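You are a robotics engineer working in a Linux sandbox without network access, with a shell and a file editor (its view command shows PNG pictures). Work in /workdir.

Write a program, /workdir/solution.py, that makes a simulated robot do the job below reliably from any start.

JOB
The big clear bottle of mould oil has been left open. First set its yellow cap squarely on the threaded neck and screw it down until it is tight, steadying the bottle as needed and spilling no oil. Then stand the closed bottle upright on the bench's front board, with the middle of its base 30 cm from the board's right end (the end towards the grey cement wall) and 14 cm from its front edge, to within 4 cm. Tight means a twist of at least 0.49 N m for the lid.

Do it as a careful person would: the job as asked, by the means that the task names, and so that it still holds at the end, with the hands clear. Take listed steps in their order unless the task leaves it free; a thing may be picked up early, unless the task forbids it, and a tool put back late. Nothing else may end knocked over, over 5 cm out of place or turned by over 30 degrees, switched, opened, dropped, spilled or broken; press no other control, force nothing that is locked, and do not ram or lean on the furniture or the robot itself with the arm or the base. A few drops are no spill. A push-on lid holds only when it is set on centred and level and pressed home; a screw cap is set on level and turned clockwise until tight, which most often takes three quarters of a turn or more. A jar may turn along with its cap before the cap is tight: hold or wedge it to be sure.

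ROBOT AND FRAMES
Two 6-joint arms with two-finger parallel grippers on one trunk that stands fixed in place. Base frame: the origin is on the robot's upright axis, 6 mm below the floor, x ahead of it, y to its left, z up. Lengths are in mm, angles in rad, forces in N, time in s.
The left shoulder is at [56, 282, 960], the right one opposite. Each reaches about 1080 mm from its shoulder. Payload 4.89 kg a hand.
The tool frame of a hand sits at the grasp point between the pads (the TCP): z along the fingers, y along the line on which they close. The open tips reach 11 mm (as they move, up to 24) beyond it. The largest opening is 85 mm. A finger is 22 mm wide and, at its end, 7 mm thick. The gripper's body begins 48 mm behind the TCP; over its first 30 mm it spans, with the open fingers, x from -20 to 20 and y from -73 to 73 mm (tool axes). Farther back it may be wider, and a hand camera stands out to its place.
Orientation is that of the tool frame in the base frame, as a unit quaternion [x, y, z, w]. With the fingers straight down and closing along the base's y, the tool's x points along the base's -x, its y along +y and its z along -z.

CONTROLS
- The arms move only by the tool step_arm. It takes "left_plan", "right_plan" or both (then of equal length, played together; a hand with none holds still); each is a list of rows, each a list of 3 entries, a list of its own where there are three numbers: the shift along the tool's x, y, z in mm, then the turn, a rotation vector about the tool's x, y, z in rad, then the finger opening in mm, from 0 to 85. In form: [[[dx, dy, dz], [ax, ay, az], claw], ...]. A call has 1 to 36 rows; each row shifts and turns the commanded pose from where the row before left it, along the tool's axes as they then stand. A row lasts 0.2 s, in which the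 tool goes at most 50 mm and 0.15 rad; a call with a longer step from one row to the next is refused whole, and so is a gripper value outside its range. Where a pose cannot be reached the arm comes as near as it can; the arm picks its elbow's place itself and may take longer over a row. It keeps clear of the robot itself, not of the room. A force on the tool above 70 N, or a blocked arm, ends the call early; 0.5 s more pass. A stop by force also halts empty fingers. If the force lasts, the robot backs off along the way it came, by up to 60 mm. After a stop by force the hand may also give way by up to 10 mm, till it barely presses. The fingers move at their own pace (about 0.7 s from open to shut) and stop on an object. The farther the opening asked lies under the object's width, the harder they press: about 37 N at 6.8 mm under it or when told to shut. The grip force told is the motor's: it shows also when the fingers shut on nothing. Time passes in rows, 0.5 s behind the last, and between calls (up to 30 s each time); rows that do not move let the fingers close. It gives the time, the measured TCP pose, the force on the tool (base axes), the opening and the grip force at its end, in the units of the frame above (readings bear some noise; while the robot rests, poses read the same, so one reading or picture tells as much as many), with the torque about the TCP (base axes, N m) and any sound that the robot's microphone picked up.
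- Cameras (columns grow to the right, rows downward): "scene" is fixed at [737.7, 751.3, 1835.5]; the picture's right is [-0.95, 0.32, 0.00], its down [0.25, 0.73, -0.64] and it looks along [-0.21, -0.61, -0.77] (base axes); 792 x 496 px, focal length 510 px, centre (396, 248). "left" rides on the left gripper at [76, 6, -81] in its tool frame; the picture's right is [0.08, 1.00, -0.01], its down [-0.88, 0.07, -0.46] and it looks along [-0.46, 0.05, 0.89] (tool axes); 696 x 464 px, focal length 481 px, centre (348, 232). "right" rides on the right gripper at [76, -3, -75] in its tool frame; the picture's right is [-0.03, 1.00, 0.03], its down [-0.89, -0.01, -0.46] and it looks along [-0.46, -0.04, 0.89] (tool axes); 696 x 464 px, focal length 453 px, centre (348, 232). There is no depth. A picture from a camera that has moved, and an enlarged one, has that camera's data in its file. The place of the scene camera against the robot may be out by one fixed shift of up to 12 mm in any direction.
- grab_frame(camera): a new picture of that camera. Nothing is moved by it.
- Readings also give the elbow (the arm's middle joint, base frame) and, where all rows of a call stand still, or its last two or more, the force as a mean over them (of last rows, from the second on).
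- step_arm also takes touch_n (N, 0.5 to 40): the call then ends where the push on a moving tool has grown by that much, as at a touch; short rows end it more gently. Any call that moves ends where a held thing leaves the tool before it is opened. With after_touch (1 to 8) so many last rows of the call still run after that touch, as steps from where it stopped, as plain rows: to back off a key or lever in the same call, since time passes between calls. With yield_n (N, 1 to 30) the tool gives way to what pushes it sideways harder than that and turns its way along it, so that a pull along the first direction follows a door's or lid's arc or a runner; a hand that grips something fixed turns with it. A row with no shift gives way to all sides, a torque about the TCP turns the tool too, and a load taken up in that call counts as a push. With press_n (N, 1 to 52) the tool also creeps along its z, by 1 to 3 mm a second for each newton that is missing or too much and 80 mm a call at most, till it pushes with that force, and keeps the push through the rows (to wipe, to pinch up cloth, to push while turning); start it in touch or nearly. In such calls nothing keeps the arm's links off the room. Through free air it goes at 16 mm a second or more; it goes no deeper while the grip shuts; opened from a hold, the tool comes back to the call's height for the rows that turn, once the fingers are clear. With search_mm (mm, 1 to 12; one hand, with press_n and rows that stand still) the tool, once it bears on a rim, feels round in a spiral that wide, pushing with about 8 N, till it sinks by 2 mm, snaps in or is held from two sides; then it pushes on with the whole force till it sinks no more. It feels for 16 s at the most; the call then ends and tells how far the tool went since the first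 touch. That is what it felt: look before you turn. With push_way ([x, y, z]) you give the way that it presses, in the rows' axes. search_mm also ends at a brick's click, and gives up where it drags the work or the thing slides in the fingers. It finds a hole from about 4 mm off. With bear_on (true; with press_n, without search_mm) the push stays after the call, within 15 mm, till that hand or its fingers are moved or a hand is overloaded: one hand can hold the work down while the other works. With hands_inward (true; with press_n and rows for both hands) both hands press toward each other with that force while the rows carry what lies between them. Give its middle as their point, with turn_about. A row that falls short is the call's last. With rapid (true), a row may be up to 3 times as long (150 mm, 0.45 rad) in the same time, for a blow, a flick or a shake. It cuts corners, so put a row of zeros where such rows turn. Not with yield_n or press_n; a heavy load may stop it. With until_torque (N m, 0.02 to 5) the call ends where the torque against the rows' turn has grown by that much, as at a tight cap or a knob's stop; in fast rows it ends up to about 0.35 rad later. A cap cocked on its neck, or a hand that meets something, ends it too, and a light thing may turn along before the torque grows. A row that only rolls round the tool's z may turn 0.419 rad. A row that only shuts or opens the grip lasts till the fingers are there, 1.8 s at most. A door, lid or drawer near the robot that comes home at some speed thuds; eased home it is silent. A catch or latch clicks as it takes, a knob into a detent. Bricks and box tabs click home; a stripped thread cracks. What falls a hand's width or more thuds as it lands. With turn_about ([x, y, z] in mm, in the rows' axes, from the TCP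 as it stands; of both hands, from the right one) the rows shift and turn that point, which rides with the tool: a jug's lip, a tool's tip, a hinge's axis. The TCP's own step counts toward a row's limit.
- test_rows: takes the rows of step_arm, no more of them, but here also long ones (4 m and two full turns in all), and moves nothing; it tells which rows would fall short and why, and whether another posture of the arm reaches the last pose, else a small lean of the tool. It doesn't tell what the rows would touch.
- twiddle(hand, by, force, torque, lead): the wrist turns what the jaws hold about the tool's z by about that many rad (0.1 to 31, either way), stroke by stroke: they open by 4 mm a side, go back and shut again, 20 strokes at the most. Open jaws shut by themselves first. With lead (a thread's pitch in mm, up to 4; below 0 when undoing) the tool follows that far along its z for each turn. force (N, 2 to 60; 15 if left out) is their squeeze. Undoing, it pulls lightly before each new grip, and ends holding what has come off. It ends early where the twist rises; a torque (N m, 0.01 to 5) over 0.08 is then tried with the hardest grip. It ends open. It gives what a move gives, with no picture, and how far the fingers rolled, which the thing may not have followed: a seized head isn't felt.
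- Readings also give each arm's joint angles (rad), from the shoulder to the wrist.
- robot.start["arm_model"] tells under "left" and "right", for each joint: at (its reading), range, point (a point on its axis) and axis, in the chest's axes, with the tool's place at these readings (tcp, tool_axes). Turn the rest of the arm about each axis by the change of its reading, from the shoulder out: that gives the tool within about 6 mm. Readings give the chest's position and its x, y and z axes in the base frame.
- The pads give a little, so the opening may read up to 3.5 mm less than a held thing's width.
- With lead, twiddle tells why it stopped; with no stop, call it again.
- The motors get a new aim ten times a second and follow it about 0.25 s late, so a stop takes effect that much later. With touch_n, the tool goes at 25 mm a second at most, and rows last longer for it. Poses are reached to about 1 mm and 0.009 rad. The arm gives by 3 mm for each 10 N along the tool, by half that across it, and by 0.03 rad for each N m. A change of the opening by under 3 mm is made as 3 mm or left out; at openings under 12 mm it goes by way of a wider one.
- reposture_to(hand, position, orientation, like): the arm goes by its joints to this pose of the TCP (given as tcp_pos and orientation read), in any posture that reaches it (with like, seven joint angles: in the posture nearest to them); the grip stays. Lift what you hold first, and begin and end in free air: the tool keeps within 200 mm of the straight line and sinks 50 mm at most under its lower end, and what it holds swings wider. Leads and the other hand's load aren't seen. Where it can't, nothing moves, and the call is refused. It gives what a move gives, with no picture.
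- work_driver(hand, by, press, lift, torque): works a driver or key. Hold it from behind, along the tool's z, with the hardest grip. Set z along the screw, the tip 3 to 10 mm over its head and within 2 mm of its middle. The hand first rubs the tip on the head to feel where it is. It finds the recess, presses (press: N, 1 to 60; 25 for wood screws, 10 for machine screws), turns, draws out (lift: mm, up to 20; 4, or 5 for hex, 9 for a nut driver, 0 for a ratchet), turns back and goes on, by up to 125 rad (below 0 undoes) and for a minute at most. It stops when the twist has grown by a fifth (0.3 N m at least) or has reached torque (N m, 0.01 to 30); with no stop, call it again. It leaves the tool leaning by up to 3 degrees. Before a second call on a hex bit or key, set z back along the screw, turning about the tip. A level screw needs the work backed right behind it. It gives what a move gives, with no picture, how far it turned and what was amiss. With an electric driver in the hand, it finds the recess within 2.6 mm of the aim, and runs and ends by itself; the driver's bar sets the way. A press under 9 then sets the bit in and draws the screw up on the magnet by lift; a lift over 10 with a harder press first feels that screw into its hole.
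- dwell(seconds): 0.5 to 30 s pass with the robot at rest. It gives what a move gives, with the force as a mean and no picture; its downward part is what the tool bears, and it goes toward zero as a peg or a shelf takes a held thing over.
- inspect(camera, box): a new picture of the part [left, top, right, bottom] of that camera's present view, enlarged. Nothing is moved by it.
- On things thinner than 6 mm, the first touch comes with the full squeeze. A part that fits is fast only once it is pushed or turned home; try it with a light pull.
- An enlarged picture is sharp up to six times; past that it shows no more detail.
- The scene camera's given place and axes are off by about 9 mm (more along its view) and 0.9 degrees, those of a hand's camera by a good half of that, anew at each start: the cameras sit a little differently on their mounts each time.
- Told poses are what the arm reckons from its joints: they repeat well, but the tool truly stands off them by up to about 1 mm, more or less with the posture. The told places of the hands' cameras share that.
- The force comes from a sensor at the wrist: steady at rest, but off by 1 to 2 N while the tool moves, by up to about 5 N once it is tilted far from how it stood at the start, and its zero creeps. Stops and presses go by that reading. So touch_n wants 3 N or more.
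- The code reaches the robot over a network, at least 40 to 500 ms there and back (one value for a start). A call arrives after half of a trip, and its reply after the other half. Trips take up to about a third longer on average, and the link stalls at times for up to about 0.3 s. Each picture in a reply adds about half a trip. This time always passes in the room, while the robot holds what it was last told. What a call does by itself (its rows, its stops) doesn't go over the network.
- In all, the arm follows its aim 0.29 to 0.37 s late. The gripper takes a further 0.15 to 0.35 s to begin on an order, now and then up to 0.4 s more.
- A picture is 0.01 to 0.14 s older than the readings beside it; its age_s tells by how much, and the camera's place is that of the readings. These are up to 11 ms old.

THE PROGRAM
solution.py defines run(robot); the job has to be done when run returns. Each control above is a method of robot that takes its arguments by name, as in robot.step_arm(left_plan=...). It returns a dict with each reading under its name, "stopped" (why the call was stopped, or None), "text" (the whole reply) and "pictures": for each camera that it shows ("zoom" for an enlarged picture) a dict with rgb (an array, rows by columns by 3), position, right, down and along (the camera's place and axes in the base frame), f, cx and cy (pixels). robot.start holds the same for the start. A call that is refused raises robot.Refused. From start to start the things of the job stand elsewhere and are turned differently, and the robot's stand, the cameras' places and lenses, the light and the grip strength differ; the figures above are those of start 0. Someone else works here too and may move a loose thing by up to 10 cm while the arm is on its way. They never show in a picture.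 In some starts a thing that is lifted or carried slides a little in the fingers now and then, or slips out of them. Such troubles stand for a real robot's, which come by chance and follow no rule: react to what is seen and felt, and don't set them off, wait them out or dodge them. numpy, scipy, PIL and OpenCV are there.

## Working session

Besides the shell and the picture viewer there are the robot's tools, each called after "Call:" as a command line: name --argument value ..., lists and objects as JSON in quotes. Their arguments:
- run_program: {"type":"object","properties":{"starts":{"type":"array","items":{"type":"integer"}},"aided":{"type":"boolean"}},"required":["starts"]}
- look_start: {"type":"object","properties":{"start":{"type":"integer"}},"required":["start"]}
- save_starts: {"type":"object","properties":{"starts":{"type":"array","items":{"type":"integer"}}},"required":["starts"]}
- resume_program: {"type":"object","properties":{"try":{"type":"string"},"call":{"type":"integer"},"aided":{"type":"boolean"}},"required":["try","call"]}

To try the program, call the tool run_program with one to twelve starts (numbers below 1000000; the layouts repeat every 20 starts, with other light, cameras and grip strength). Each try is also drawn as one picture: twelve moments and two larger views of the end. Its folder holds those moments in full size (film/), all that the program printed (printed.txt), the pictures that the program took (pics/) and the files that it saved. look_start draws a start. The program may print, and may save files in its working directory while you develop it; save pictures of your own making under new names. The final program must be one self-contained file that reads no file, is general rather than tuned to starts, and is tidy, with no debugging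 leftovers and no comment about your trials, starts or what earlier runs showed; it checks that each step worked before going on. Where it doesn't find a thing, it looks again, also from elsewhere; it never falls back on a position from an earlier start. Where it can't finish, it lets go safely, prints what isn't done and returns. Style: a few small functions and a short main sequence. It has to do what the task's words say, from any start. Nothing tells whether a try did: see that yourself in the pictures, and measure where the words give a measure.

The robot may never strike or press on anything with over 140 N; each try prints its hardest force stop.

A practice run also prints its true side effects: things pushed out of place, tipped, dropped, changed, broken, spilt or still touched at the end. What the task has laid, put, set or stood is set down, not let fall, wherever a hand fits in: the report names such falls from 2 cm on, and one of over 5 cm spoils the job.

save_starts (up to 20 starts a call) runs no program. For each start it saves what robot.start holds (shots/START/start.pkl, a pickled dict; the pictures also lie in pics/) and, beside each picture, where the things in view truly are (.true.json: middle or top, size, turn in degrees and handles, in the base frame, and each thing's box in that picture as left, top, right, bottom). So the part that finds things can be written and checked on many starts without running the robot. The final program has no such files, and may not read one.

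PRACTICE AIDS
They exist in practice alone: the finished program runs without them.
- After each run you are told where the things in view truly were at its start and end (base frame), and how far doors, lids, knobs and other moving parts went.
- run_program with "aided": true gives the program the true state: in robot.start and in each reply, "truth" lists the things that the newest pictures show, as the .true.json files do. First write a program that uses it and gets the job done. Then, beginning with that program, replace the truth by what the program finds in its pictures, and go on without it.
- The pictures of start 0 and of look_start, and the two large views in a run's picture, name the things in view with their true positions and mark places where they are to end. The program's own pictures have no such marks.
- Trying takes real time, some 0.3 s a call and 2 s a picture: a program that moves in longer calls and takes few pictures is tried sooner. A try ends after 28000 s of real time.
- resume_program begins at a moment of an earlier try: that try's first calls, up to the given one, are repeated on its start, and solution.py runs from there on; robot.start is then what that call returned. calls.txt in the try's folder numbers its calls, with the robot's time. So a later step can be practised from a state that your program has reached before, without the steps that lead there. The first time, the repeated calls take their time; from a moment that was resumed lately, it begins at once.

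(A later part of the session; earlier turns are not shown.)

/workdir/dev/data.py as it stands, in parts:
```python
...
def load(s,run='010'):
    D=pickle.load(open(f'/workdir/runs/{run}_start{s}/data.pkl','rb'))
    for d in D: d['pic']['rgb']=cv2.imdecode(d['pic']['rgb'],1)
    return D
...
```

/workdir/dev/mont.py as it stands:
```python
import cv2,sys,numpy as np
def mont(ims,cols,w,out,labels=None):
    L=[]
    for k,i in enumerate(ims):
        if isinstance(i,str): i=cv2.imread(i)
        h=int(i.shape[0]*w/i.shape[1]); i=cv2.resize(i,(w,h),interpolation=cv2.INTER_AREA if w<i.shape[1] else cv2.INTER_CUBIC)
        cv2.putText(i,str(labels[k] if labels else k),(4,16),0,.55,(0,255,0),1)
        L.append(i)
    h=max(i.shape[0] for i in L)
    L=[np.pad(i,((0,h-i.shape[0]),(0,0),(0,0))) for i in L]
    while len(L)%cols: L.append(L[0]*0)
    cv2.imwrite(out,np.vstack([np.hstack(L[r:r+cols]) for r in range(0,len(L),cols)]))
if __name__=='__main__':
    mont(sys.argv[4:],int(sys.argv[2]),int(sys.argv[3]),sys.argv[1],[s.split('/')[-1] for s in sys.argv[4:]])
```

```bash
cd /workdir/runs; cut -c1-175 012_start0/log.txt | sed 's/stopped in row/stop/; s/the force on the tool changed.*/touch/' | grep -v "^[0-9]* step_.*w85" | tail -85
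```

```text
35 step_ l t94.4 n4 [647.4,112.9,829.6] z[-0.   -0.01] q0.28 F[-0.8,0.7,0.8] T0.01 w54.4/0.0  
36 grab_ camer=left oil [658,486,954.0] y-85.0 t0 [806,1102.0] rig [666,-445,806.0] y-88.0 tNone [400,240.0] lid [648,113,817.0] y-87.0 t0 [806,827.0] fro [839,217,822.0] y-88
   # cands [('cap', array([647.7, 113.2, 824. ]), np.float64(0.82))]
   # calib [-3.6  1.8  8.1 -0.1 -3.1  0.3] [647.6 113.4 815.8  19.8] [0.37 0.25 0.25 0.25 0.43 0.47 0.33 0.33 0.48]
37 step_ l t97.0 n3 [647.4,113,829.6] z[-0. -0.] q0.28 F[-1,0.6,1.2] T-0.01 w39.3/36.7  
38 step_ l t98.9 n5 [647.5,113.3,854.1] z[-0. -0.] q0.28 F[-0.6,0.5,-0.1] T-0.02 w39.3/36.7  
39 step_ l t101.6 n9 [649.5,185.5,855.1] z[0.   0.01] q0.16 F[-0.4,0.2,0.4] T0.01 w39.3/36.7  
40 step_ l t104.5 n10 [648.8,186.2,939.4] z[ 0. -0.] q0.16 F[-1,0.2,0.2] T-0.01 w39.3/36.7  
41 step_ l t108.0 n13 [652.6,315.9,940.0] z[-0.    0.01] q-0.05 F[-0.5,-0.2,0.6] T-0.02 w39.3/36.7  
42 step_ l t113.5 n23 [652,316.2,1200.0] z[ 0. -0.] q-0.05 F[-1.5,0.3,0.4] T-0.01 w39.3/36.6  
43 step_ l t117.5 n16 [657.8,485.6,1201.1] z[0. 0.] q-0.34 F[-0.8,0.7,1.1] T-0.01 w39.3/36.9  
44 step_ l t119.2 n4 [657.8,485.6,1201.1] z[0. 0.] q-0.34 F[-0.7,0.9,1.5] T-0.02 w39.3/37.3  
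45 grab_ camer=left oil [658,486,954.0] y-85.0 t0 [806,1102.0] rig [666,-445,806.0] y-88.0 tNone [400,240.0] lid [658,486,1188.0] y-87.0 t0 [1178,1199.0]
   # cands [('ring', array([ 658.1,  485.9, 1080.4]), np.float64(0.96))]
   # again ring [ 658.   485.9 1080.7] [ 658.1  485.9 1080.4]
   # cands [('cap', array([ 658.8,  486. , 1187. ]), np.float64(0.88))]
   # lean (array([0. , 0.3]), array([  1. ,   0.4, -14.1]))
46 step_ l t124.3 n16 [657.2,486.2,1136.3] z[-0.01 -0.  ] q-0.34 F[-0.8,0,0.8] T0.0 w39.3/36.7 touch=3 
   # hover [ 0.   0.5 11.7]
47 step_ l t126.8 n8 [656.8,485.2,1127.5] z[0. 0.] q-0.34 F[-0.1,0.2,0.9] T0.0 w39.3/37.4 touch=3 
   # hover [-0.2 -0.3  2.9]
48 step_ l t128.8 n24 [656.7,485.1,1124.4] z[0. 0.] q-0.34 F[-1.2,0.7,1.3] T0.03 w39.3/37.1 touch=3 stop 6 (left hand): touch
   # SEAT [0 0] lip [-1.   0.4 23.8] at [-0.3 -0.4 -0.2]
49 step_ l t131.5 n9 [656.9,485.7,1134.4] z[-0.01 -0.  ] q-0.34 F[-0.4,0.1,0.2] T-0.03 w39.3/36.6  
50 step_ l t133.6 n6 [656.5,485.5,1201.1] z[-0. -0.] q-0.34 F[-0.2,0.1,0.1] T-0.02 w39.3/36.6  
51 step_ l t135.3 n4 [658,486,1201.0] z[-0. -0.] q-0.34 F[-0.5,0.1,1.2] T-0.02 w39.3/36.8  
52 grab_ camer=left oil [658,486,954.0] y-85.0 t0 [806,1102.0] rig [666,-445,806.0] y-88.0 tNone [400,240.0] lid [658,486,1188.0] y-87.0 t0 [1178,1198.0]
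   # cands [('ring', array([ 658. ,  485.7, 1080.7]), np.float64(0.97))]
   # again ring [ 658.   485.7 1080.7] [ 658.   485.7 1080.7]
   # cands [('cap', array([ 658.6,  486. , 1187. ]), np.float64(0.88))]
   # lean (array([0.1, 0.6]), array([  0.6,  -0. , -14. ]))
53 step_ l t140.6 n16 [658.2,486,1135.8] z[0.01 0.  ] q-0.33 F[-0.2,1,1.0] T-0.02 w39.3/36.8 touch=3 
   # hover [ 1.   0.4 11.3]
54 step_ l t143.0 n8 [657.5,485.4,1126.9] z[-0. -0.] q-0.34 F[-0.3,0.9,1.1] T0.0 w39.3/36.7 touch=3 
   # hover [ 0.1 -0.3  2.4]
55 step_ l t147.2 n24 [657.5,485.1,1112.3] z[-0. -0.] q-0.34 F[-1.1,0.6,1.8] T0.0 w39.3/36.6 touch=3 stop 17 (left hand): touch
   # SEAT [0 0] lip [-0.6 -0.  23.7] at [  0.1  -0.6 -12.2]
56 step_ l t152.2 n21 [657.9,485.6,1110.6] z[0. 0.] q-2.89 F[0,0.7,7.6] T0.02 w39.3/36.2 press=8 until=0.3 
57 step_ l t153.9 n4 [658,485.7,1110.5] z[0. 0.] q-2.90 F[-0.5,0.4,4.2] T0.01 w39.3/36.2  
58 step_ l t155.8 n3 [658,485.8,1110.1] z[0.   0.01] q-2.89 F[-0.8,0.3,1.2] T-0.02 w54.1/0.0  
59 step_ l t163.9 n36 [658.4,485.7,1109.7] z[ 0.01 -0.  ] q2.10 F[-0.7,0.7,0.8] T0.0 w54.1/0.0  
60 step_ l t166.4 n8 [658.3,485.6,1109.8] z[0.01 0.01] q2.80 F[-0.3,0.4,0.8] T0.0 w54.1/0.1  
61 step_ l t168.1 n4 [658.4,485.6,1107.5] z[ 0. -0.] q2.80 F[-0.9,0.4,1.5] T0.0 w54.1/0.1 touch=5 
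62 step_ l t170.2 n3 [658.4,485.6,1107.6] z[ 0. -0.] q2.80 F[-1.1,0.8,1.7] T-0.01 w38.8/37.2  
63 step_ l t178.1 n35 [658.3,485.7,1104.8] z[ 0.01 -0.  ] q-2.90 F[0,-0.7,9.0] T0.04 w38.8/36.7 press=8 until=0.3 
64 step_ l t179.8 n4 [658,485.8,1104.9] z[ 0.01 -0.  ] q-2.90 F[-0.1,-0.2,5.8] T0.0 w38.8/36.9  
65 step_ l t182.3 n3 [658.1,485.7,1104.9] z[ 0. -0.] q-2.90 F[-0.7,0.3,1.5] T-0.01 w54.4/0.1  
66 step_ l t190.3 n36 [658.3,486.2,1103.1] z[ 0. -0.] q2.11 F[-0.5,-0.1,0.8] T0.0 w54.4/0.1  
67 step_ l t192.8 n8 [658.3,486.2,1103.1] z[ 0. -0.] q2.80 F[-1.2,1.1,0.6] T-0.02 w54.4/0.1  
68 step_ l t194.5 n4 [658,484.9,1107.7] z[ 0. -0.] q2.80 F[-0.3,0.8,0.5] T-0.03 w54.4/0.1 touch=5 
69 step_ l t197.3 n3 [658,485.2,1107.7] z[ 0. -0.] q2.80 F[-0.7,1.6,0.7] T-0.03 w38.8/36.4  
70 step_ l t205.2 n35 [657.6,485.4,1107.7] z[ 0. -0.] q-2.91 F[-0.4,0.1,7.6] T0.09 w38.8/36.2 press=8 until=0.3 
71 step_ l t206.8 n4 [657.6,485.4,1107.7] z[ 0. -0.] q-2.91 F[-0.2,1.1,3.5] T0.01 w38.8/36.7  
75 grab_ camer=left oil [658,486,954.0] y-135.0 t0 [806,1102.0] rig [666,-445,806.0] y-88.0 tNone [400,240.0] lid [658,486,1095.0] y-168.0 t0 [1085,1105.0]
   # cands [('closed', array([ 658. ,  485.9, 1080.6]), np.float64(0.87))]
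   # again closed [ 658.   485.9 1080.7] [ 658.   485.9 1080.6]
77 step_ l t226.9 n3 [658.3,485.6,1107.0] z[-0. -0.] q-0.33 F[-0.7,0.7,1.5] T0.01 w39.3/37.2  
78 step_ l t229.0 n6 [658.2,485.7,1123.0] z[0. 0.] q-0.34 F[-1.3,0.4,-3.0] T-0.03 w39.3/36.6  
   # load 3.6
79 step_ l t232.1 n11 [659.2,423.8,1122.6] z[-0. -0.] q-0.24 F[-0.1,0.9,-1.7] T0.0 w39.3/36.7  
   # load 2.3
80 step_ l t235.2 n11 [659.8,360.9,1122.8] z[ 0.01 -0.01] q-0.12 F[-0.7,0.9,-2.6] T-0.03 w39.3/37.4  
   # load 3.2
81 step_ l t238.3 n11 [660,298.4,1123.5] z[-0.    0.01] q-0.02 F[-0.5,0.5,-2.1] T-0.02 w39.3/36.9  
   # load 2.7
82 step_ l t241.4 n11 [661.2,236.6,1122.9] z[ 0. -0.] q0.09 F[-1.2,1.4,-2.5] T-0.02 w39.3/36.8  
   # load 3.1
83 step_ l t244.4 n11 [661.1,175,1122.9] z[-0. -0.] q0.18 F[-0.8,0.6,-2.4] T0.0 w39.3/37.1  
   # load 3.0
84 step_ l t247.5 n11 [661.1,112.1,1123.3] z[-0. -0.] q0.27 F[-0.1,0.9,-2.1] T-0.01 w39.3/37.1  
   # load 2.7
85 step_ l t250.6 n11 [662.7,50.1,1121.6] z[0.01 0.01] q0.36 F[-1.6,1,-2.4] T-0.01 w39.3/36.5  
   # load 3.0
86 step_ l t255.1 n36 [662.7,50.3,1107.0] z[ 0. -0.] q0.36 F[-0.4,0.8,-0.9] T0.01 w39.3/37.3 touch=4 stop 19 (left hand): touch
90 grab_ camer=left oil [664,50,954.0] y-136.0 t0 [806,1102.0] rig [666,-445,806.0] y-88.0 tNone [400,240.0] lid [664,50,1095.0] y-168.0 t0 [1085,1105.0]
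   # cands [('closed', array([ 842. ,  578.7, 1060.4]), np.float64(0.68))]
   # again closed [ 820.   569.8 1080.7] [ 842.   578.7 1060.4]
93 grab_ camer=left oil [664,50,954.0] y-136.0 t0 [806,1102.0] rig [666,-445,806.0] y-88.0 tNone [400,240.0]
   # cands [('closed', array([ 893.7,  618.4, 1103.3]), np.float64(0.08))]
97 grab_ camer=left oil [664,50,954.0] y-136.0 t0 [806,1102.0] rig [666,-445,806.0] y-88.0 tNone [400,240.0]
   # cands []
101 grab_ camer=left oil [664,50,954.0] y-136.0 t0 [806,1102.0] rig [666,-445,806.0] y-88.0 tNone [400,240.0]
   # cands []
105 grab_ camer=left oil [664,50,954.0] y-136.0 t0 [806,1102.0] rig [666,-445,806.0] y-88.0 tNone [400,240.0]
   # cands []
```

```bash
cd /workdir/runs && for s in 3 4 5; do echo == $s; grep -E "SEAT|RETRY|TWIST|lean|calib|goal|heard|left the" 012_start$s/log.txt | cut -c1-200; done
```

```text
== 3
   # calib [-6.8 -1.  -0.  -3.5  0.4 -0. ] [ 688.8  473.6 1083.8   20.6] [0.17 0.24 0.23 0.25]
   # goal [ 586.66 -444.34  796.08]
   # calib [-6.7 -0.6 -0.  -2.7  0.3  0.2] [639.4  73.6 809.8  20.5] [0.2  0.26 0.23 0.25 0.45 0.37 0.31 0.5 ]
   # calib [-6.7 -0.6  9.5 -1.7  0.8 -1.8] [639.4  73.5 800.2  20.6] [0.33 0.28 0.26 0.24 0.45 0.38 0.31 0.5  0.48]
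   # lean (array([-0.7, -0.4]), array([  1.2,  -0.2, -13.5]))
   # SEAT [0 0] lip [-0.9 -0.1 23.5] at [-0.4  0.1  1.4]
   # lean (array([ 0. , -0.4]), array([  1. ,  -0.1, -13.8]))
   # SEAT [0 0] lip [-1.1 -0.1 23.8] at [ 0.  -0.6  1.2]
   # lean (array([ 0.3, -0.5]), array([  1. ,  -0.1, -13.8]))
   # SEAT [0.8 0. ] lip [-1.1 -0.1 23.9] at [ -0.4  -0.1 -11.5]
== 4
   # calib [ 6.4 -1.9  0.  -0.2 -0.7  0.5] [ 676.5  409.6 1044.7   19.7] [0.2  0.17 0.23 0.22]
   # goal [ 605.28 -388.43  769.  ]
   # calib [ 8.  -2.  -0.   0.1 -2.4 -0. ] [623.7 117.  775.7  20. ] [0.22 0.18 0.22 0.2  0.36 0.35 0.23 0.38]
   # calib [ 7.6 -2.  -5.6  0.  -1.3 -0.4] [623.6 117.  781.3  20. ] [0.29 0.19 0.23 0.2  0.37 0.34 0.26 0.39 0.44]
   # lean (array([0.1, 1.2]), array([  0.1,   0.3, -13.8]))
   # SEAT [0 0] lip [-0.3  0.5 23.7] at [  0.3  -0.  -11.4]
   # TWIST 0.06
   # TWIST 0.05
   # TWIST 0.05
   # TWIST 0.0
== 5
   # calib [-4.7 -3.4  0.   2.   4.3  0.1] [ 651.4  428.4 1072.3   19.4] [0.15 0.23 0.19 0.21]
   # goal [ 587.02 -477.59  800.53]
   # calib [-3.9 -2.6  0.   2.5  3.4  4.3] [635.4  41.  811.7  19.5] [0.17 0.23 0.23 0.22 0.42 0.3  0.25 0.4 ]
   # calib [-3.9 -2.6 10.3  3.2  3.3  3. ] [635.4  40.9 801.6  19.5] [0.22 0.25 0.2  0.22 0.42 0.28 0.22 0.44 0.48]
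   # lean (array([0.7, 0.2]), array([  1. ,   0.1, -28.3]))
   # SEAT [0 0] lip [-1.   0.3 38. ] at [ 0.  -0.7 -0.3]
   # lean (array([ 0.8, -1.3]), array([  0.8,   0.2, -28.2]))
   # SEAT [0 0] lip [-0.9  0.2 37.9] at [ -0.2   0.7 -11.7]
```

```bash
cd /workdir/dev && cat > lg.sh <<'EOF'
#!/bin/bash
sed 's/stopped in row/stop/; s/the force on the tool changed.*/touch/; s/ (left hand)//; s/rig \[[^]]*\] y[^ ]* tNone \[[^]]*\]//; s/fro \[.*//; s/camer=//; s/step_ //; s/np.float64//; s/array//g; s/\.0\b//g; s/the torque against.*/torque/' /workdir/runs/$1/log.txt | cut -c1-${2:-170}
EOF
chmod +x lg.sh; ./lg.sh 012_start4 | sed -n '/SEAT/,/TWIST/p' | grep -v -E "load|cands" | head -90; python3 mont.py a.png 2 700 ../runs/012_start0/pics/090_left.png ../runs/012_start5/pics/045_left.png;  ls ../runs/012_start0/pics | grep png | tr '\n' ' '
```

```text
   # SEAT [0 0] lip [-0.3  0.5 23.7] at [  0.3  -0.  -11.4]
48 l t139.7 n21 [676.3,410.1,1079.2] z[-0.    0.01] q-2.90 F[-1.4,1.6,6.7] T0.02 w38.8/33 press=8 until=0.3 
49 l t141.5 n4 [676.2,410.1,1079.2] z[0. 0.] q-2.90 F[-0.5,1,3.1] T0.01 w38.8/33.4  
50 l t143.5 n3 [675.9,410.2,1077.1] z[0. 0.] q-2.90 F[-0.6,0.3,0.1] T0.01 w54/0  
51 l t151.7 n36 [675.8,410,1077.2] z[ 0.01 -0.  ] q2.10 F[-0.3,0.5,0] T0.01 w54/0.2  
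52 l t154.3 n8 [675.8,410.1,1077.1] z[0.01 0.  ] q2.80 F[0,0,-0.2] T-0.01 w54/0.1  
53 l t156.1 n4 [676.7,409.2,1076.3] z[ 0.   -0.01] q2.80 F[-0.2,0.4,0.2] T0 w54/0.1 touch=5 
54 l t158.3 n3 [676.7,409.6,1076.4] z[-0. -0.] q2.80 F[-0.1,1.1,0.1] T0 w39.2/35.6  
55 l t166.3 n35 [677.4,409.1,1072.6] z[ 0. -0.] q-2.91 F[1.2,-1.1,8.2] T0.06 w39.2/35.8 press=8 until=0.3 
56 l t168.1 n4 [677.4,409.1,1072.6] z[ 0.   -0.01] q-2.91 F[0.8,0.2,4.5] T-0.02 w39.2/35.8  
57 l t170.5 n3 [677.3,409.2,1072.6] z[ 0.   -0.01] q-2.91 F[0,0.2,0.2] T0.01 w54/0  
58 l t178.8 n36 [676.8,409.7,1070.8] z[-0.01 -0.01] q2.11 F[-0.4,0.1,-0.6] T0 w54/0.1  
59 l t181.4 n8 [676.9,409.2,1071.1] z[-0.01 -0.  ] q2.80 F[-0.3,0,-0.2] T0 w54/0  
60 l t183.2 n4 [676,410.2,1075.4] z[-0.  0.] q2.80 F[-0.5,-0.4,-0.3] T0 w54/0 touch=5 
61 l t185.4 n3 [676,410,1075.5] z[-0.  0.] q2.80 F[-0.6,-0.6,-0.2] T0 w39.6/35.5  
62 l t193.4 n35 [676,410.1,1075.1] z[0. 0.] q-2.90 F[-0.6,-0.2,6.5] T0.07 w39.2/36.3 press=8 until=0.3 
63 l t195.2 n4 [676,410.1,1075.1] z[0. 0.] q-2.90 F[-0.2,-0.1,2.7] T0 w39.2/36.2  
64 l t197.4 n3 [675.9,409.9,1073.9] z[-0. -0.] q-2.90 F[-0.2,0,0] T0 w85.2/0.1  
65 l t199.8 n7 [676.3,410,1168] z[0. 0.] q-2.90 F[-0.6,-0.1,-0.4] T-0.03 w85.2/0  
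66 l t207.2 n32 [676.1,410,1167.9] z[0. 0.] q-0.20 F[0,0.2,0] T0 w85.2/0  
67 grab_ left oil [677,410,921] y119 t0 [772,1070]  lid [677,410,1063] y171 t0 [1053,1073]
   # again closed [ 676.4  410.3 1048.2] [ 676.5  410.3 1048.1]
68 l t213.5 n22 [676.2,409.8,1074.8] z[-0. -0.] q-0.20 F[-0.1,0.2,0.4] T0.02 w85.2/0.1 touch=5 
69 l t215.7 n3 [676.1,410,1074.9] z[-0. -0.] q-0.20 F[-0.3,1.1,0.6] T0.01 w39.6/35.5  
70 l t217.8 n6 [676.1,409.7,1090.6] z[-0. -0.] q-0.20 F[-0.4,0,-3.5] T-0.03 w39.6/36.1  
71 l t221 n11 [670.4,350.8,1093.7] z[0.01 0.01] q-0.11 F[-0.1,2.2,3.5] T0 w39.2/35.4  
72 l t222.7 n36 [670.4,350.1,1093.2] z[0.01 0.  ] q-0.11 F[-0.7,0.3,-3.6] T0 w39.2/35.6 touch=4 stop 4: touch
73 l t224.9 n3 [669.7,349.5,1093.6] z[ 0.01 -0.  ] q-0.11 F[0.2,0.4,0.1] T0.01 w85.2/0  
74 l t227.1 n6 [670.1,349.9,1168.1] z[ 0.   -0.01] q-0.11 F[-0.4,-0.2,-0.5] T-0.01 w85.2/0  
75 l t229.3 n6 [676.1,410.3,1168.8] z[-0.01  0.  ] q-0.20 F[0.2,-0.5,0.1] T0 w85.2/0.1  
76 grab_ left oil [673,359,921] y119 t0 [772,1070]  lid [673,359,1063] y171 t0 [1053,1073]
   # again closed [ 673.3  358.9 1048.2] [ 673.2  359.  1048.4]
77 l t232.2 n5 [673.3,358.6,1167.9] z[0.01 0.  ] q-0.12 F[-0.3,0.2,0] T0 w85.2/0.1  
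78 grab_ left oil [673,359,921] y119 t0 [772,1070]  lid [673,359,1063] y171 t0 [1053,1073] 
   # again closed [ 673.2  359.  1048.2] [ 673.3  359.  1048. ]
79 l t238.4 n22 [674.2,359,1075.6] z[ 0. -0.] q-0.12 F[-0.1,0.4,0.5] T0 w85.2/0.1 touch=5 
80 l t240.8 n3 [674.2,359.1,1075.7] z[ 0. -0.] q-0.12 F[-0.5,0.9,0.7] T0 w39.6/35.6  
81 l t243 n6 [674.1,359,1091.1] z[-0.01  0.  ] q-0.12 F[-0.1,-0.1,-3.4] T0 w39.2/36.5  
82 l t246.2 n11 [668,297.4,1091.5] z[ 0. -0.] q-0.02 F[0,0.5,-2.8] T0 w39.2/35.9  
83 l t249.4 n11 [662.1,235.3,1091.7] z[0.   0.01] q0.09 F[-0.1,0.2,-3.4] T0.01 w39.2/35.5  
84 l t252.6 n11 [655.9,174,1091.4] z[ 0. -0.] q0.18 F[0,0.4,-3.3] T-0.01 w39.2/36  
85 l t255.8 n11 [651,111.3,1091.5] z[ 0. -0.] q0.28 F[0.3,0.5,-3.1] T0 w39.2/36  
86 l t258.9 n11 [643.9,50.2,1091.1] z[-0.    0.01] q0.37 F[0.1,0.1,-3.1] T0.01 w39.2/35.6  
87 l t263.7 n36 [643.9,49.7,1075.7] z[-0.    0.01] q0.37 F[0.1,0.2,-2.4] T0.01 w39.2/36.1 touch=4 stop 19: touch
88 l t265.9 n3 [643.6,50.6,1075.9] z[-0.01 -0.  ] q0.37 F[0.2,0.1,0] T0.01 w85.2/0  
89 l t268.3 n7 [643.5,50.4,1168.2] z[ 0. -0.] q0.37 F[0.4,-0.2,-0.4] T-0.01 w85.2/0.1  
90 l t272.3 n15 [674.9,359.1,1168.4] z[ 0. -0.] q-0.12 F[0.1,-0.5,0.2] T0.02 w85.2/0.1  
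91 grab_ left oil [642,51,921] y119 t0 [772,1070]  lid [642,51,1063] y171 t0 [1053,1073] 
92 l t275.9 n8 [674,358.8,1277.5] z[-0. -0.] q-0.13 F[0.4,-0.4,-0.1] T0 w85.2/0  
93 l t277.9 n5 [633.6,359.7,1278.1] z[0.01 0.  ] q-0.13 F[0.3,0,0.5] T0 w85.2/0.1  
94 grab_ left oil [642,51,921] y119 t0 [772,1070]  lid [642,51,1063] y171 t0 [1053,1073]
95 l t281.1 n5 [633.6,359,1308.6] z[-0.01  0.01] q-0.13 F[0.5,0.2,0.3] T0 w85.2/0  
96 l t283.7 n8 [583.7,469.9,1308.1] z[-0.   -0.01] q-0.36 F[0.4,-0.6,0.4] T0.01 w85.2/0.1  
97 grab_ left oil [642,51,921] y119 t0 [772,1070] 
98 l t288.1 n12 [583.8,247.9,1307.9] z[ 0. -0.] q0.07 F[0,0.7,0.2] T0.01 w85.2/0.2  
99 grab_ left oil [642,51,921] y119 t0 [772,1070]  lid [642,51,1063] y171 t0 [1053,1073]
   # again closed [ 642.    50.8 1048.2] [ 642.9   49.6 1046.2]
100 l t291.6 n11 [638.7,59.8,1305.3] z[0. 0.] q0.36 F[0.4,0.2,0.3] T0.01 w85.2/0  left hand out of reach,approached as far as the arm can: row 8 (row 8: joint 3 at its en
101 l t294.3 n9 [642,52,1168.7] z[0. 0.] q0.37 F[0.4,-0.3,0.4] T0.04 w85.2/0.1  
102 grab_ left oil [642,51,921] y119 t0 [772,1070]  lid [642,51,1063] y171 t0 [1053,1073]
   # again closed [ 641.7   51.2 1048.2] [ 641.6   51.2 1048.5]
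103 l t297.1 n4 [641.7,50.5,1168.7] z[0. 0.] q0.37 F[0.1,0.2,0.3] T0 w85.2/0.1  
104 grab_ left oil [642,51,921] y119 t0 [772,1070]  lid [642,51,1063] y171 t0 [1053,1073]
   # again closed [ 641.9   51.2 1048.2] [ 641.7   51.2 1048.5]
105 l t301 n10 [641.7,50.5,1168.7] z[-0. -0.] q-0.23 F[0.3,0.3,0.4] T0.02 w85.2/0.2  
106 l t306.4 n22 [642.2,50.6,1075.9] z[0.01 0.  ] q-0.23 F[0.3,0.2,0.5] T0.03 w85.2/0 touch=5 
107 l t308.8 n3 [642.3,50.8,1075.9] z[0.01 0.  ] q-0.23 F[0.4,0.5,0.7] T0.03 w38.8/35.2  
108 r t314.1 n22 [551.7,-38.9,1219.1] z[0.66 0.66] q-0.20 F[0.9,-0.1,-0.1] T0.17 w85.2/0.1  
109 r t316.9 n9 [551.7,-39.4,1079.6] z[0.67 0.66] q-0.20 F[1.4,0,0.3] T0.2 w85.2/0  
110 r t323.7 n29 [638.2,47.2,1035.9] z[0.67 0.66] q-0.14 F[0.8,-0.4,0.5] T0.16 w85.2/0 touch=8 
111 r t326.5 n3 [637.1,46.1,1043.3] z[0.67 0.67] q-0.15 F[-1.9,-2.5,15.6] T0.13 w60/33.8  
112 l t327.9 n19 [642.6,51.2,1075.8] z[0.01 0.  ] q-0.24 F[0.5,0.9,0.4] T-0.1 w38.8/35.5 until=0.25 stop 3: the torque grew by the amount asked; the commanded pose is now
113 l t329.4 n19 [642.5,51.4,1075.8] z[0.01 0.  ] q-0.26 F[1.2,0.8,0.2] T-0.03 w38.8/35.2 until=0.25 stop 3: the torque grew by the amount asked; the commanded pose is no
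114 l t330.9 n19 [642.3,51.6,1075.8] z[0.01 0.  ] q-0.27 F[0.3,1.1,0.2] T-0.04 w38.8/35.5 until=0.25 stop 3: the torque grew by the amount asked; the commanded pose is no
115 l t333.3 n19 [642.7,51.7,1075.8] z[0.01 0.  ] q-0.34 F[0.3,0.4,0.2] T0.01 w38.8/36.1 until=0.25 stop 5: the torque grew by the amount asked; the commanded pose is now
116 l t335.1 n19 [642.6,52,1075.9] z[0.01 0.  ] q-0.38 F[-0.5,0.2,0] T-0.03 w38.8/35.6 until=0.25 stop 4: the torque grew by the amount asked; the commanded pose is now t
117 l t336.6 n19 [642.7,52,1075.9] z[0.01 0.  ] q-0.39 F[-0.2,0.7,0] T-0.13 w38.8/35.6 until=0.25 stop 4: the torque grew by the amount asked; the commanded pose is now t
118 l t338.1 n19 [642.8,52,1075.9] z[0.01 0.  ] q-0.41 F[-0.7,0.1,0.5] T-0.09 w38.8/35.4 until=0.25 stop 4: the torque grew by the amount asked; the commanded pose is now
119 l t339.6 n19 [642.9,51.9,1075.9] z[0.01 0.  ] q-0.43 F[0,-0.3,0] T0.04 w38.8/35.8 until=0.25 stop 3: the torque grew by the amount asked; the commanded pose is now th
120 l t341.1 n19 [643.1,51.8,1075.9] z[0.01 0.  ] q-0.44 F[-0.1,-0.5,0.2] T0.02 w38.8/35.5 until=0.25 stop 3: the torque grew by the amount asked; the commanded pose is n
121 l t342.5 n19 [642.9,51.7,1076.1] z[0.01 0.  ] q-0.45 F[0.2,-0.2,0.5] T0.01 w38.8/35.2 until=0.25 stop 3: the torque grew by the amount asked; the commanded pose is no
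122 l t344 n19 [643.2,51.6,1076.1] z[0.01 0.  ] q-0.46 F[0.3,0.3,0.4] T-0.01 w38.8/35.8 until=0.25 stop 3: the torque grew by the amount asked; the commanded pose is now 
123 l t345.4 n19 [643.2,51.6,1076.1] z[0.01 0.  ] q-0.47 F[0.1,0.3,0.2] T-0.04 w38.8/35.2 until=0.25 stop 3: the torque grew by the amount asked; the commanded pose is no
124 l t346.8 n19 [643.3,51.5,1076.1] z[0.01 0.  ] q-0.48 F[0.2,0.6,0.1] T0 w38.8/35.4 until=0.25 stop 3: the torque grew by the amount asked; the commanded pose is now th
125 l t348.3 n19 [643.5,51.4,1076] z[0.01 0.  ] q-0.49 F[0.4,0.3,0.4] T0.03 w38.8/35.2 until=0.25 stop 3: the torque grew by the amount asked; the commanded pose is now t
126 l t349.8 n19 [643.7,51.2,1076] z[0.01 0.  ] q-0.50 F[0.1,0.5,0.4] T-0.18 w38.8/36 until=0.25 stop 3: the torque grew by the amount asked; the commanded pose is now th
127 l t351.3 n19 [644,50.9,1076] z[0.01 0.  ] q-0.53 F[0.4,0.1,0.8] T-0.02 w38.8/35.5 until=0.25 stop 4: the torque grew by the amount asked; the commanded pose is now th
128 l t352.8 n19 [644.2,50.7,1075.9] z[0.01 0.  ] q-0.54 F[0.3,0.4,-0.1] T-0.02 w38.8/34.8 until=0.25 stop 3: the torque grew by the amount asked; the commanded pose is n
129 l t354.3 n19 [644.4,50.6,1075.8] z[0.01 0.  ] q-0.55 F[0.6,0.1,-0.3] T0 w38.8/35.6 until=0.25 stop 3: the torque grew by the amount asked; the commanded pose is now t
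130 l t355.7 n19 [644.4,50.6,1075.9] z[ 0.01 -0.  ] q-0.56 F[0.4,0.4,0] T0.04 w38.8/35.8 until=0.25 stop 3: the torque grew by the amount asked; the commanded pose is now
000_left.png 000_right.png 000_scene.png 007_left.png 010_left.png 015_left.png 018_left.png 022_left.png 025_right.png 029_left.png 033_left.png 037_left.png 040_left.png 043_left.png 049_left.png 061_left.png 071_left.png 101_left.png 119_left.png 122_left.png 127_left.png 131_left.png 135_left.png [ WARN:0@0.012] global loadsave.cpp:275 findDecoder imread_('../runs/012_start0/pics/090_left.png'): can't open/read file: check file path/integrity
Traceback (most recent call last):
  File "/workdir/dev/mont.py", line 14, in <module>
    mont(sys.argv[4:],int(sys.argv[2]),int(sys.argv[3]),sys.argv[1],[s.split('/')[-1] for s in sys.argv[4:]])
    ~~~~^^^^^^^^^^^^^^^^^^^^^^^^^^^^^^^^^^^^^^^^^^^^^^^^^^^^^^^^^^^^^^^^^^^^^^^^^^^^^^^^^^^^^^^^^^^^^^^^^^^^^
  File "/workdir/dev/mont.py", line 6, in mont
    h=int(i.shape[0]*w/i.shape[1]); i=cv2.resize(i,(w,h),interpolation=cv2.INTER_AREA if w<i.shape[1] else cv2.INTER_CUBIC)
          ^^^^^^^
AttributeError: 'NoneType' object has no attribute 'shape'
```

View /workdir/runs/012_start4/film.png

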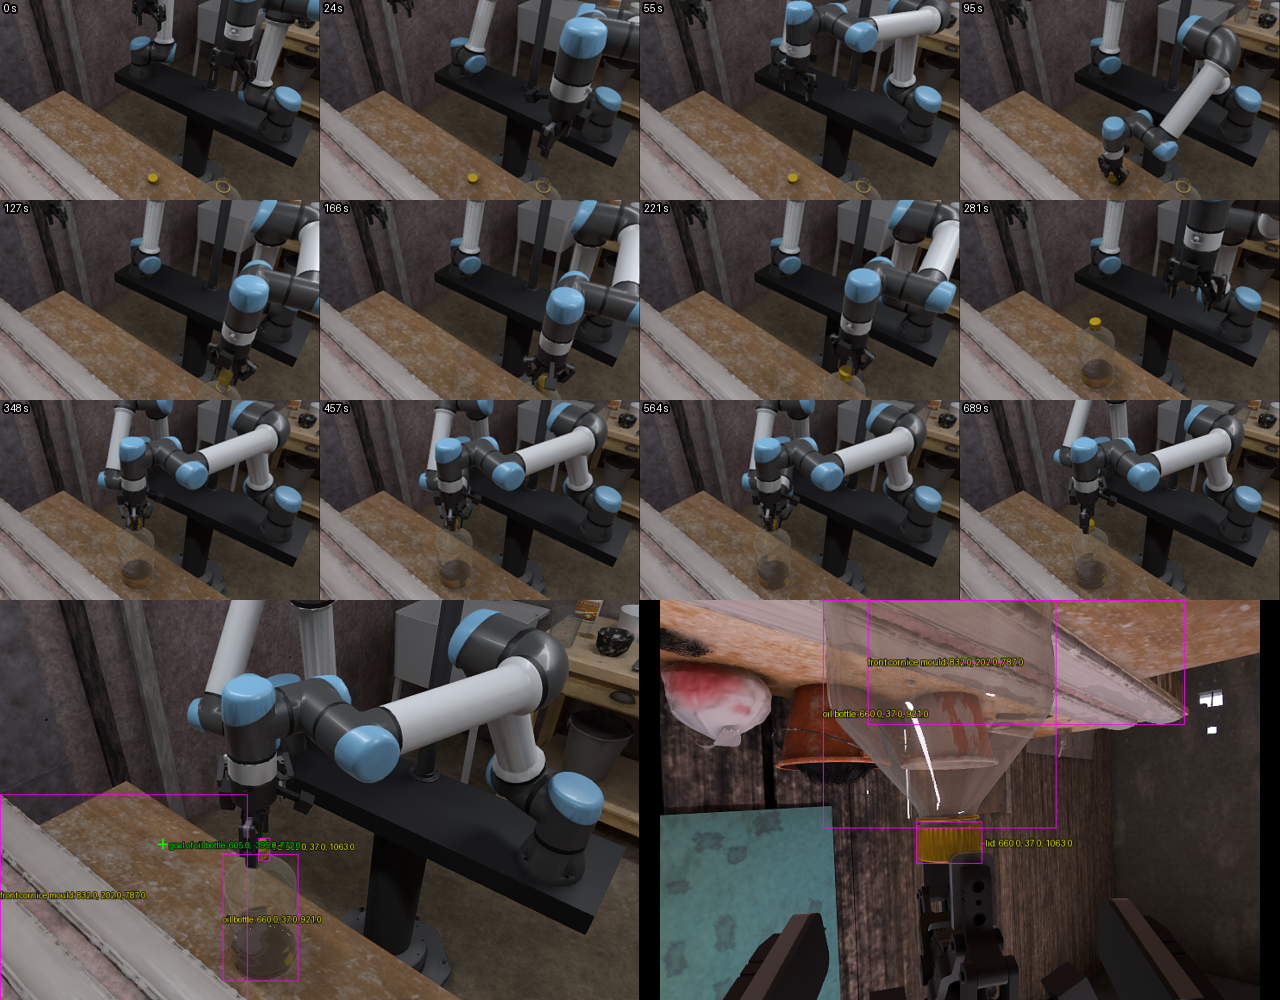

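```bash
cd /workdir/dev && python3 mont.py a.png 2 700 ../runs/012_start0/pics/119_left.png ../runs/012_start5/pics/061_left.png ; python3 - <<'EOF'
import json,glob,pickle,numpy as np
print(pickle.load(open('../shots/0/start.pkl','rb'))['arm_model']['left'])
for s in range(20):
    T={}
    for f in glob.glob(f'../shots/{s}/pics/*.true.json'):
        for t in json.load(open(f))['things']: T[t['name']]=t
    if 'oil bottle' not in T: print(s,'none');continue
    b=T['oil bottle'];c=np.array(b['centre']);d=np.hypot(c[0]-56,c[1]-282);h=np.sqrt(d*d-133**2)-100
    B=T.get('right of the front board');a=np.radians(B['yaw']+90);u=np.array([np.cos(a),np.sin(a),0])
    print(s,c,round(d),'max above ring',round(665+np.sqrt(817**2-h*h)-b['foot_top_z'][1]+20),'from front',round((c-B['top'])@u+140), 'lid' in T and round((np.array(T['lid']['centre'])-B['top'])@u+140))
EOF
```

```text
{'at': [0.02827, -0.27018, 0.0, 1.33361, 1.06325, 1.57045, 0.02862], 'range': [[-2.96706, 2.96706], [-1.65806, 1.95477], [0.0, 0.0], [0.03491, 2.86234], [-1.15192, 4.76475], [-2.96706, 2.96706], [-3.05433, 3.05433]], 'point': [[60.0, 420.0, 0.0], [56.1, 282.1, 0.0], [56.1, 282.1, 0.0], [-53.5, 416.2, 409.6], [289.0, 406.5, 600.0], [285.4, 279.6, 600.0], [385.3, 276.7, 500.0]], 'axis': [[0.0, 0.0, -1.0], [0.0283, 0.9996, 0.0], [0.0, 0.0, 0.0], [0.0283, 0.9996, 0.0], [-0.0283, -0.9996, 0.0], [0.9996, -0.0283, -0.0003], [0.0003, 0.0004, 1.0]], 'slides': [False, False, False, False, False, False, False], 'tcp': [385.3, 276.6, 357.9], 'tool_axes': [[-1.0, -0.0004, 0.0003], [-0.0004, 1.0, -0.0004], [-0.0003, -0.0004, -1.0]]}
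0 [658. 486. 954.] 636 max above ring 212 from front 164 False
1 [592. 595. 959.] 621 max above ring 217 from front 154 False
2 [598. 549. 939.] 604 max above ring 254 from front 75 False
3 [689. 474. 943.] 661 max above ring 195 from front 139 False
4 [676. 410. 921.] 633 max above ring 246 from front 169 False
5 [652. 428. 937.] 614 max above ring 250 from front 106 130
6 [662. 469. 926.] 634 max above ring 247 from front 169 False
7 [557. 563. 943.] 574 max above ring 266 from front 134 False
8 [633. 377. 962.] 585 max above ring 239 from front 111 False
9 [718. 483. 926.] 692 max above ring 186 from front 135 False
10 [649. 494. 945.] 630 max above ring 222 from front 150 False
11 [724. 431. 957.] 684 max above ring 161 from front 120 False
12 [623. 456. 950.] 593 max above ring 252 from front 172 False
13 [530. 510. 922.] 526 max above ring 324 from front 91 False
14 [661. 452. 967.] 628 max above ring 208 from front 164 False
15 [614. 496. 926.] 598 max above ring 268 from front 165 False
16 [589. 622. 972.] 632 max above ring 188 from front 184 False
17 [528. 489. 972.] 515 max above ring 270 from front 70 False
18 [554. 471. 929.] 533 max above ring 310 from front 89 False
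19 [541. 522. 924.] 541 max above ring 309 from front 62 False[ WARN:0@0.035] global loadsave.cpp:275 findDecoder imread_('../runs/012_start5/pics/061_left.png'): can't open/read file: check file path/integrity
Traceback (most recent call last):
  File "/workdir/dev/mont.py", line 14, in <module>
    mont(sys.argv[4:],int(sys.argv[2]),int(sys.argv[3]),sys.argv[1],[s.split('/')[-1] for s in sys.argv[4:]])
    ~~~~^^^^^^^^^^^^^^^^^^^^^^^^^^^^^^^^^^^^^^^^^^^^^^^^^^^^^^^^^^^^^^^^^^^^^^^^^^^^^^^^^^^^^^^^^^^^^^^^^^^^^
  File "/workdir/dev/mont.py", line 6, in mont
    h=int(i.shape[0]*w/i.shape[1]); i=cv2.resize(i,(w,h),interpolation=cv2.INTER_AREA if w<i.shape[1] else cv2.INTER_CUBIC)
          ^^^^^^^
AttributeError: 'NoneType' object has no attribute 'shape'
```

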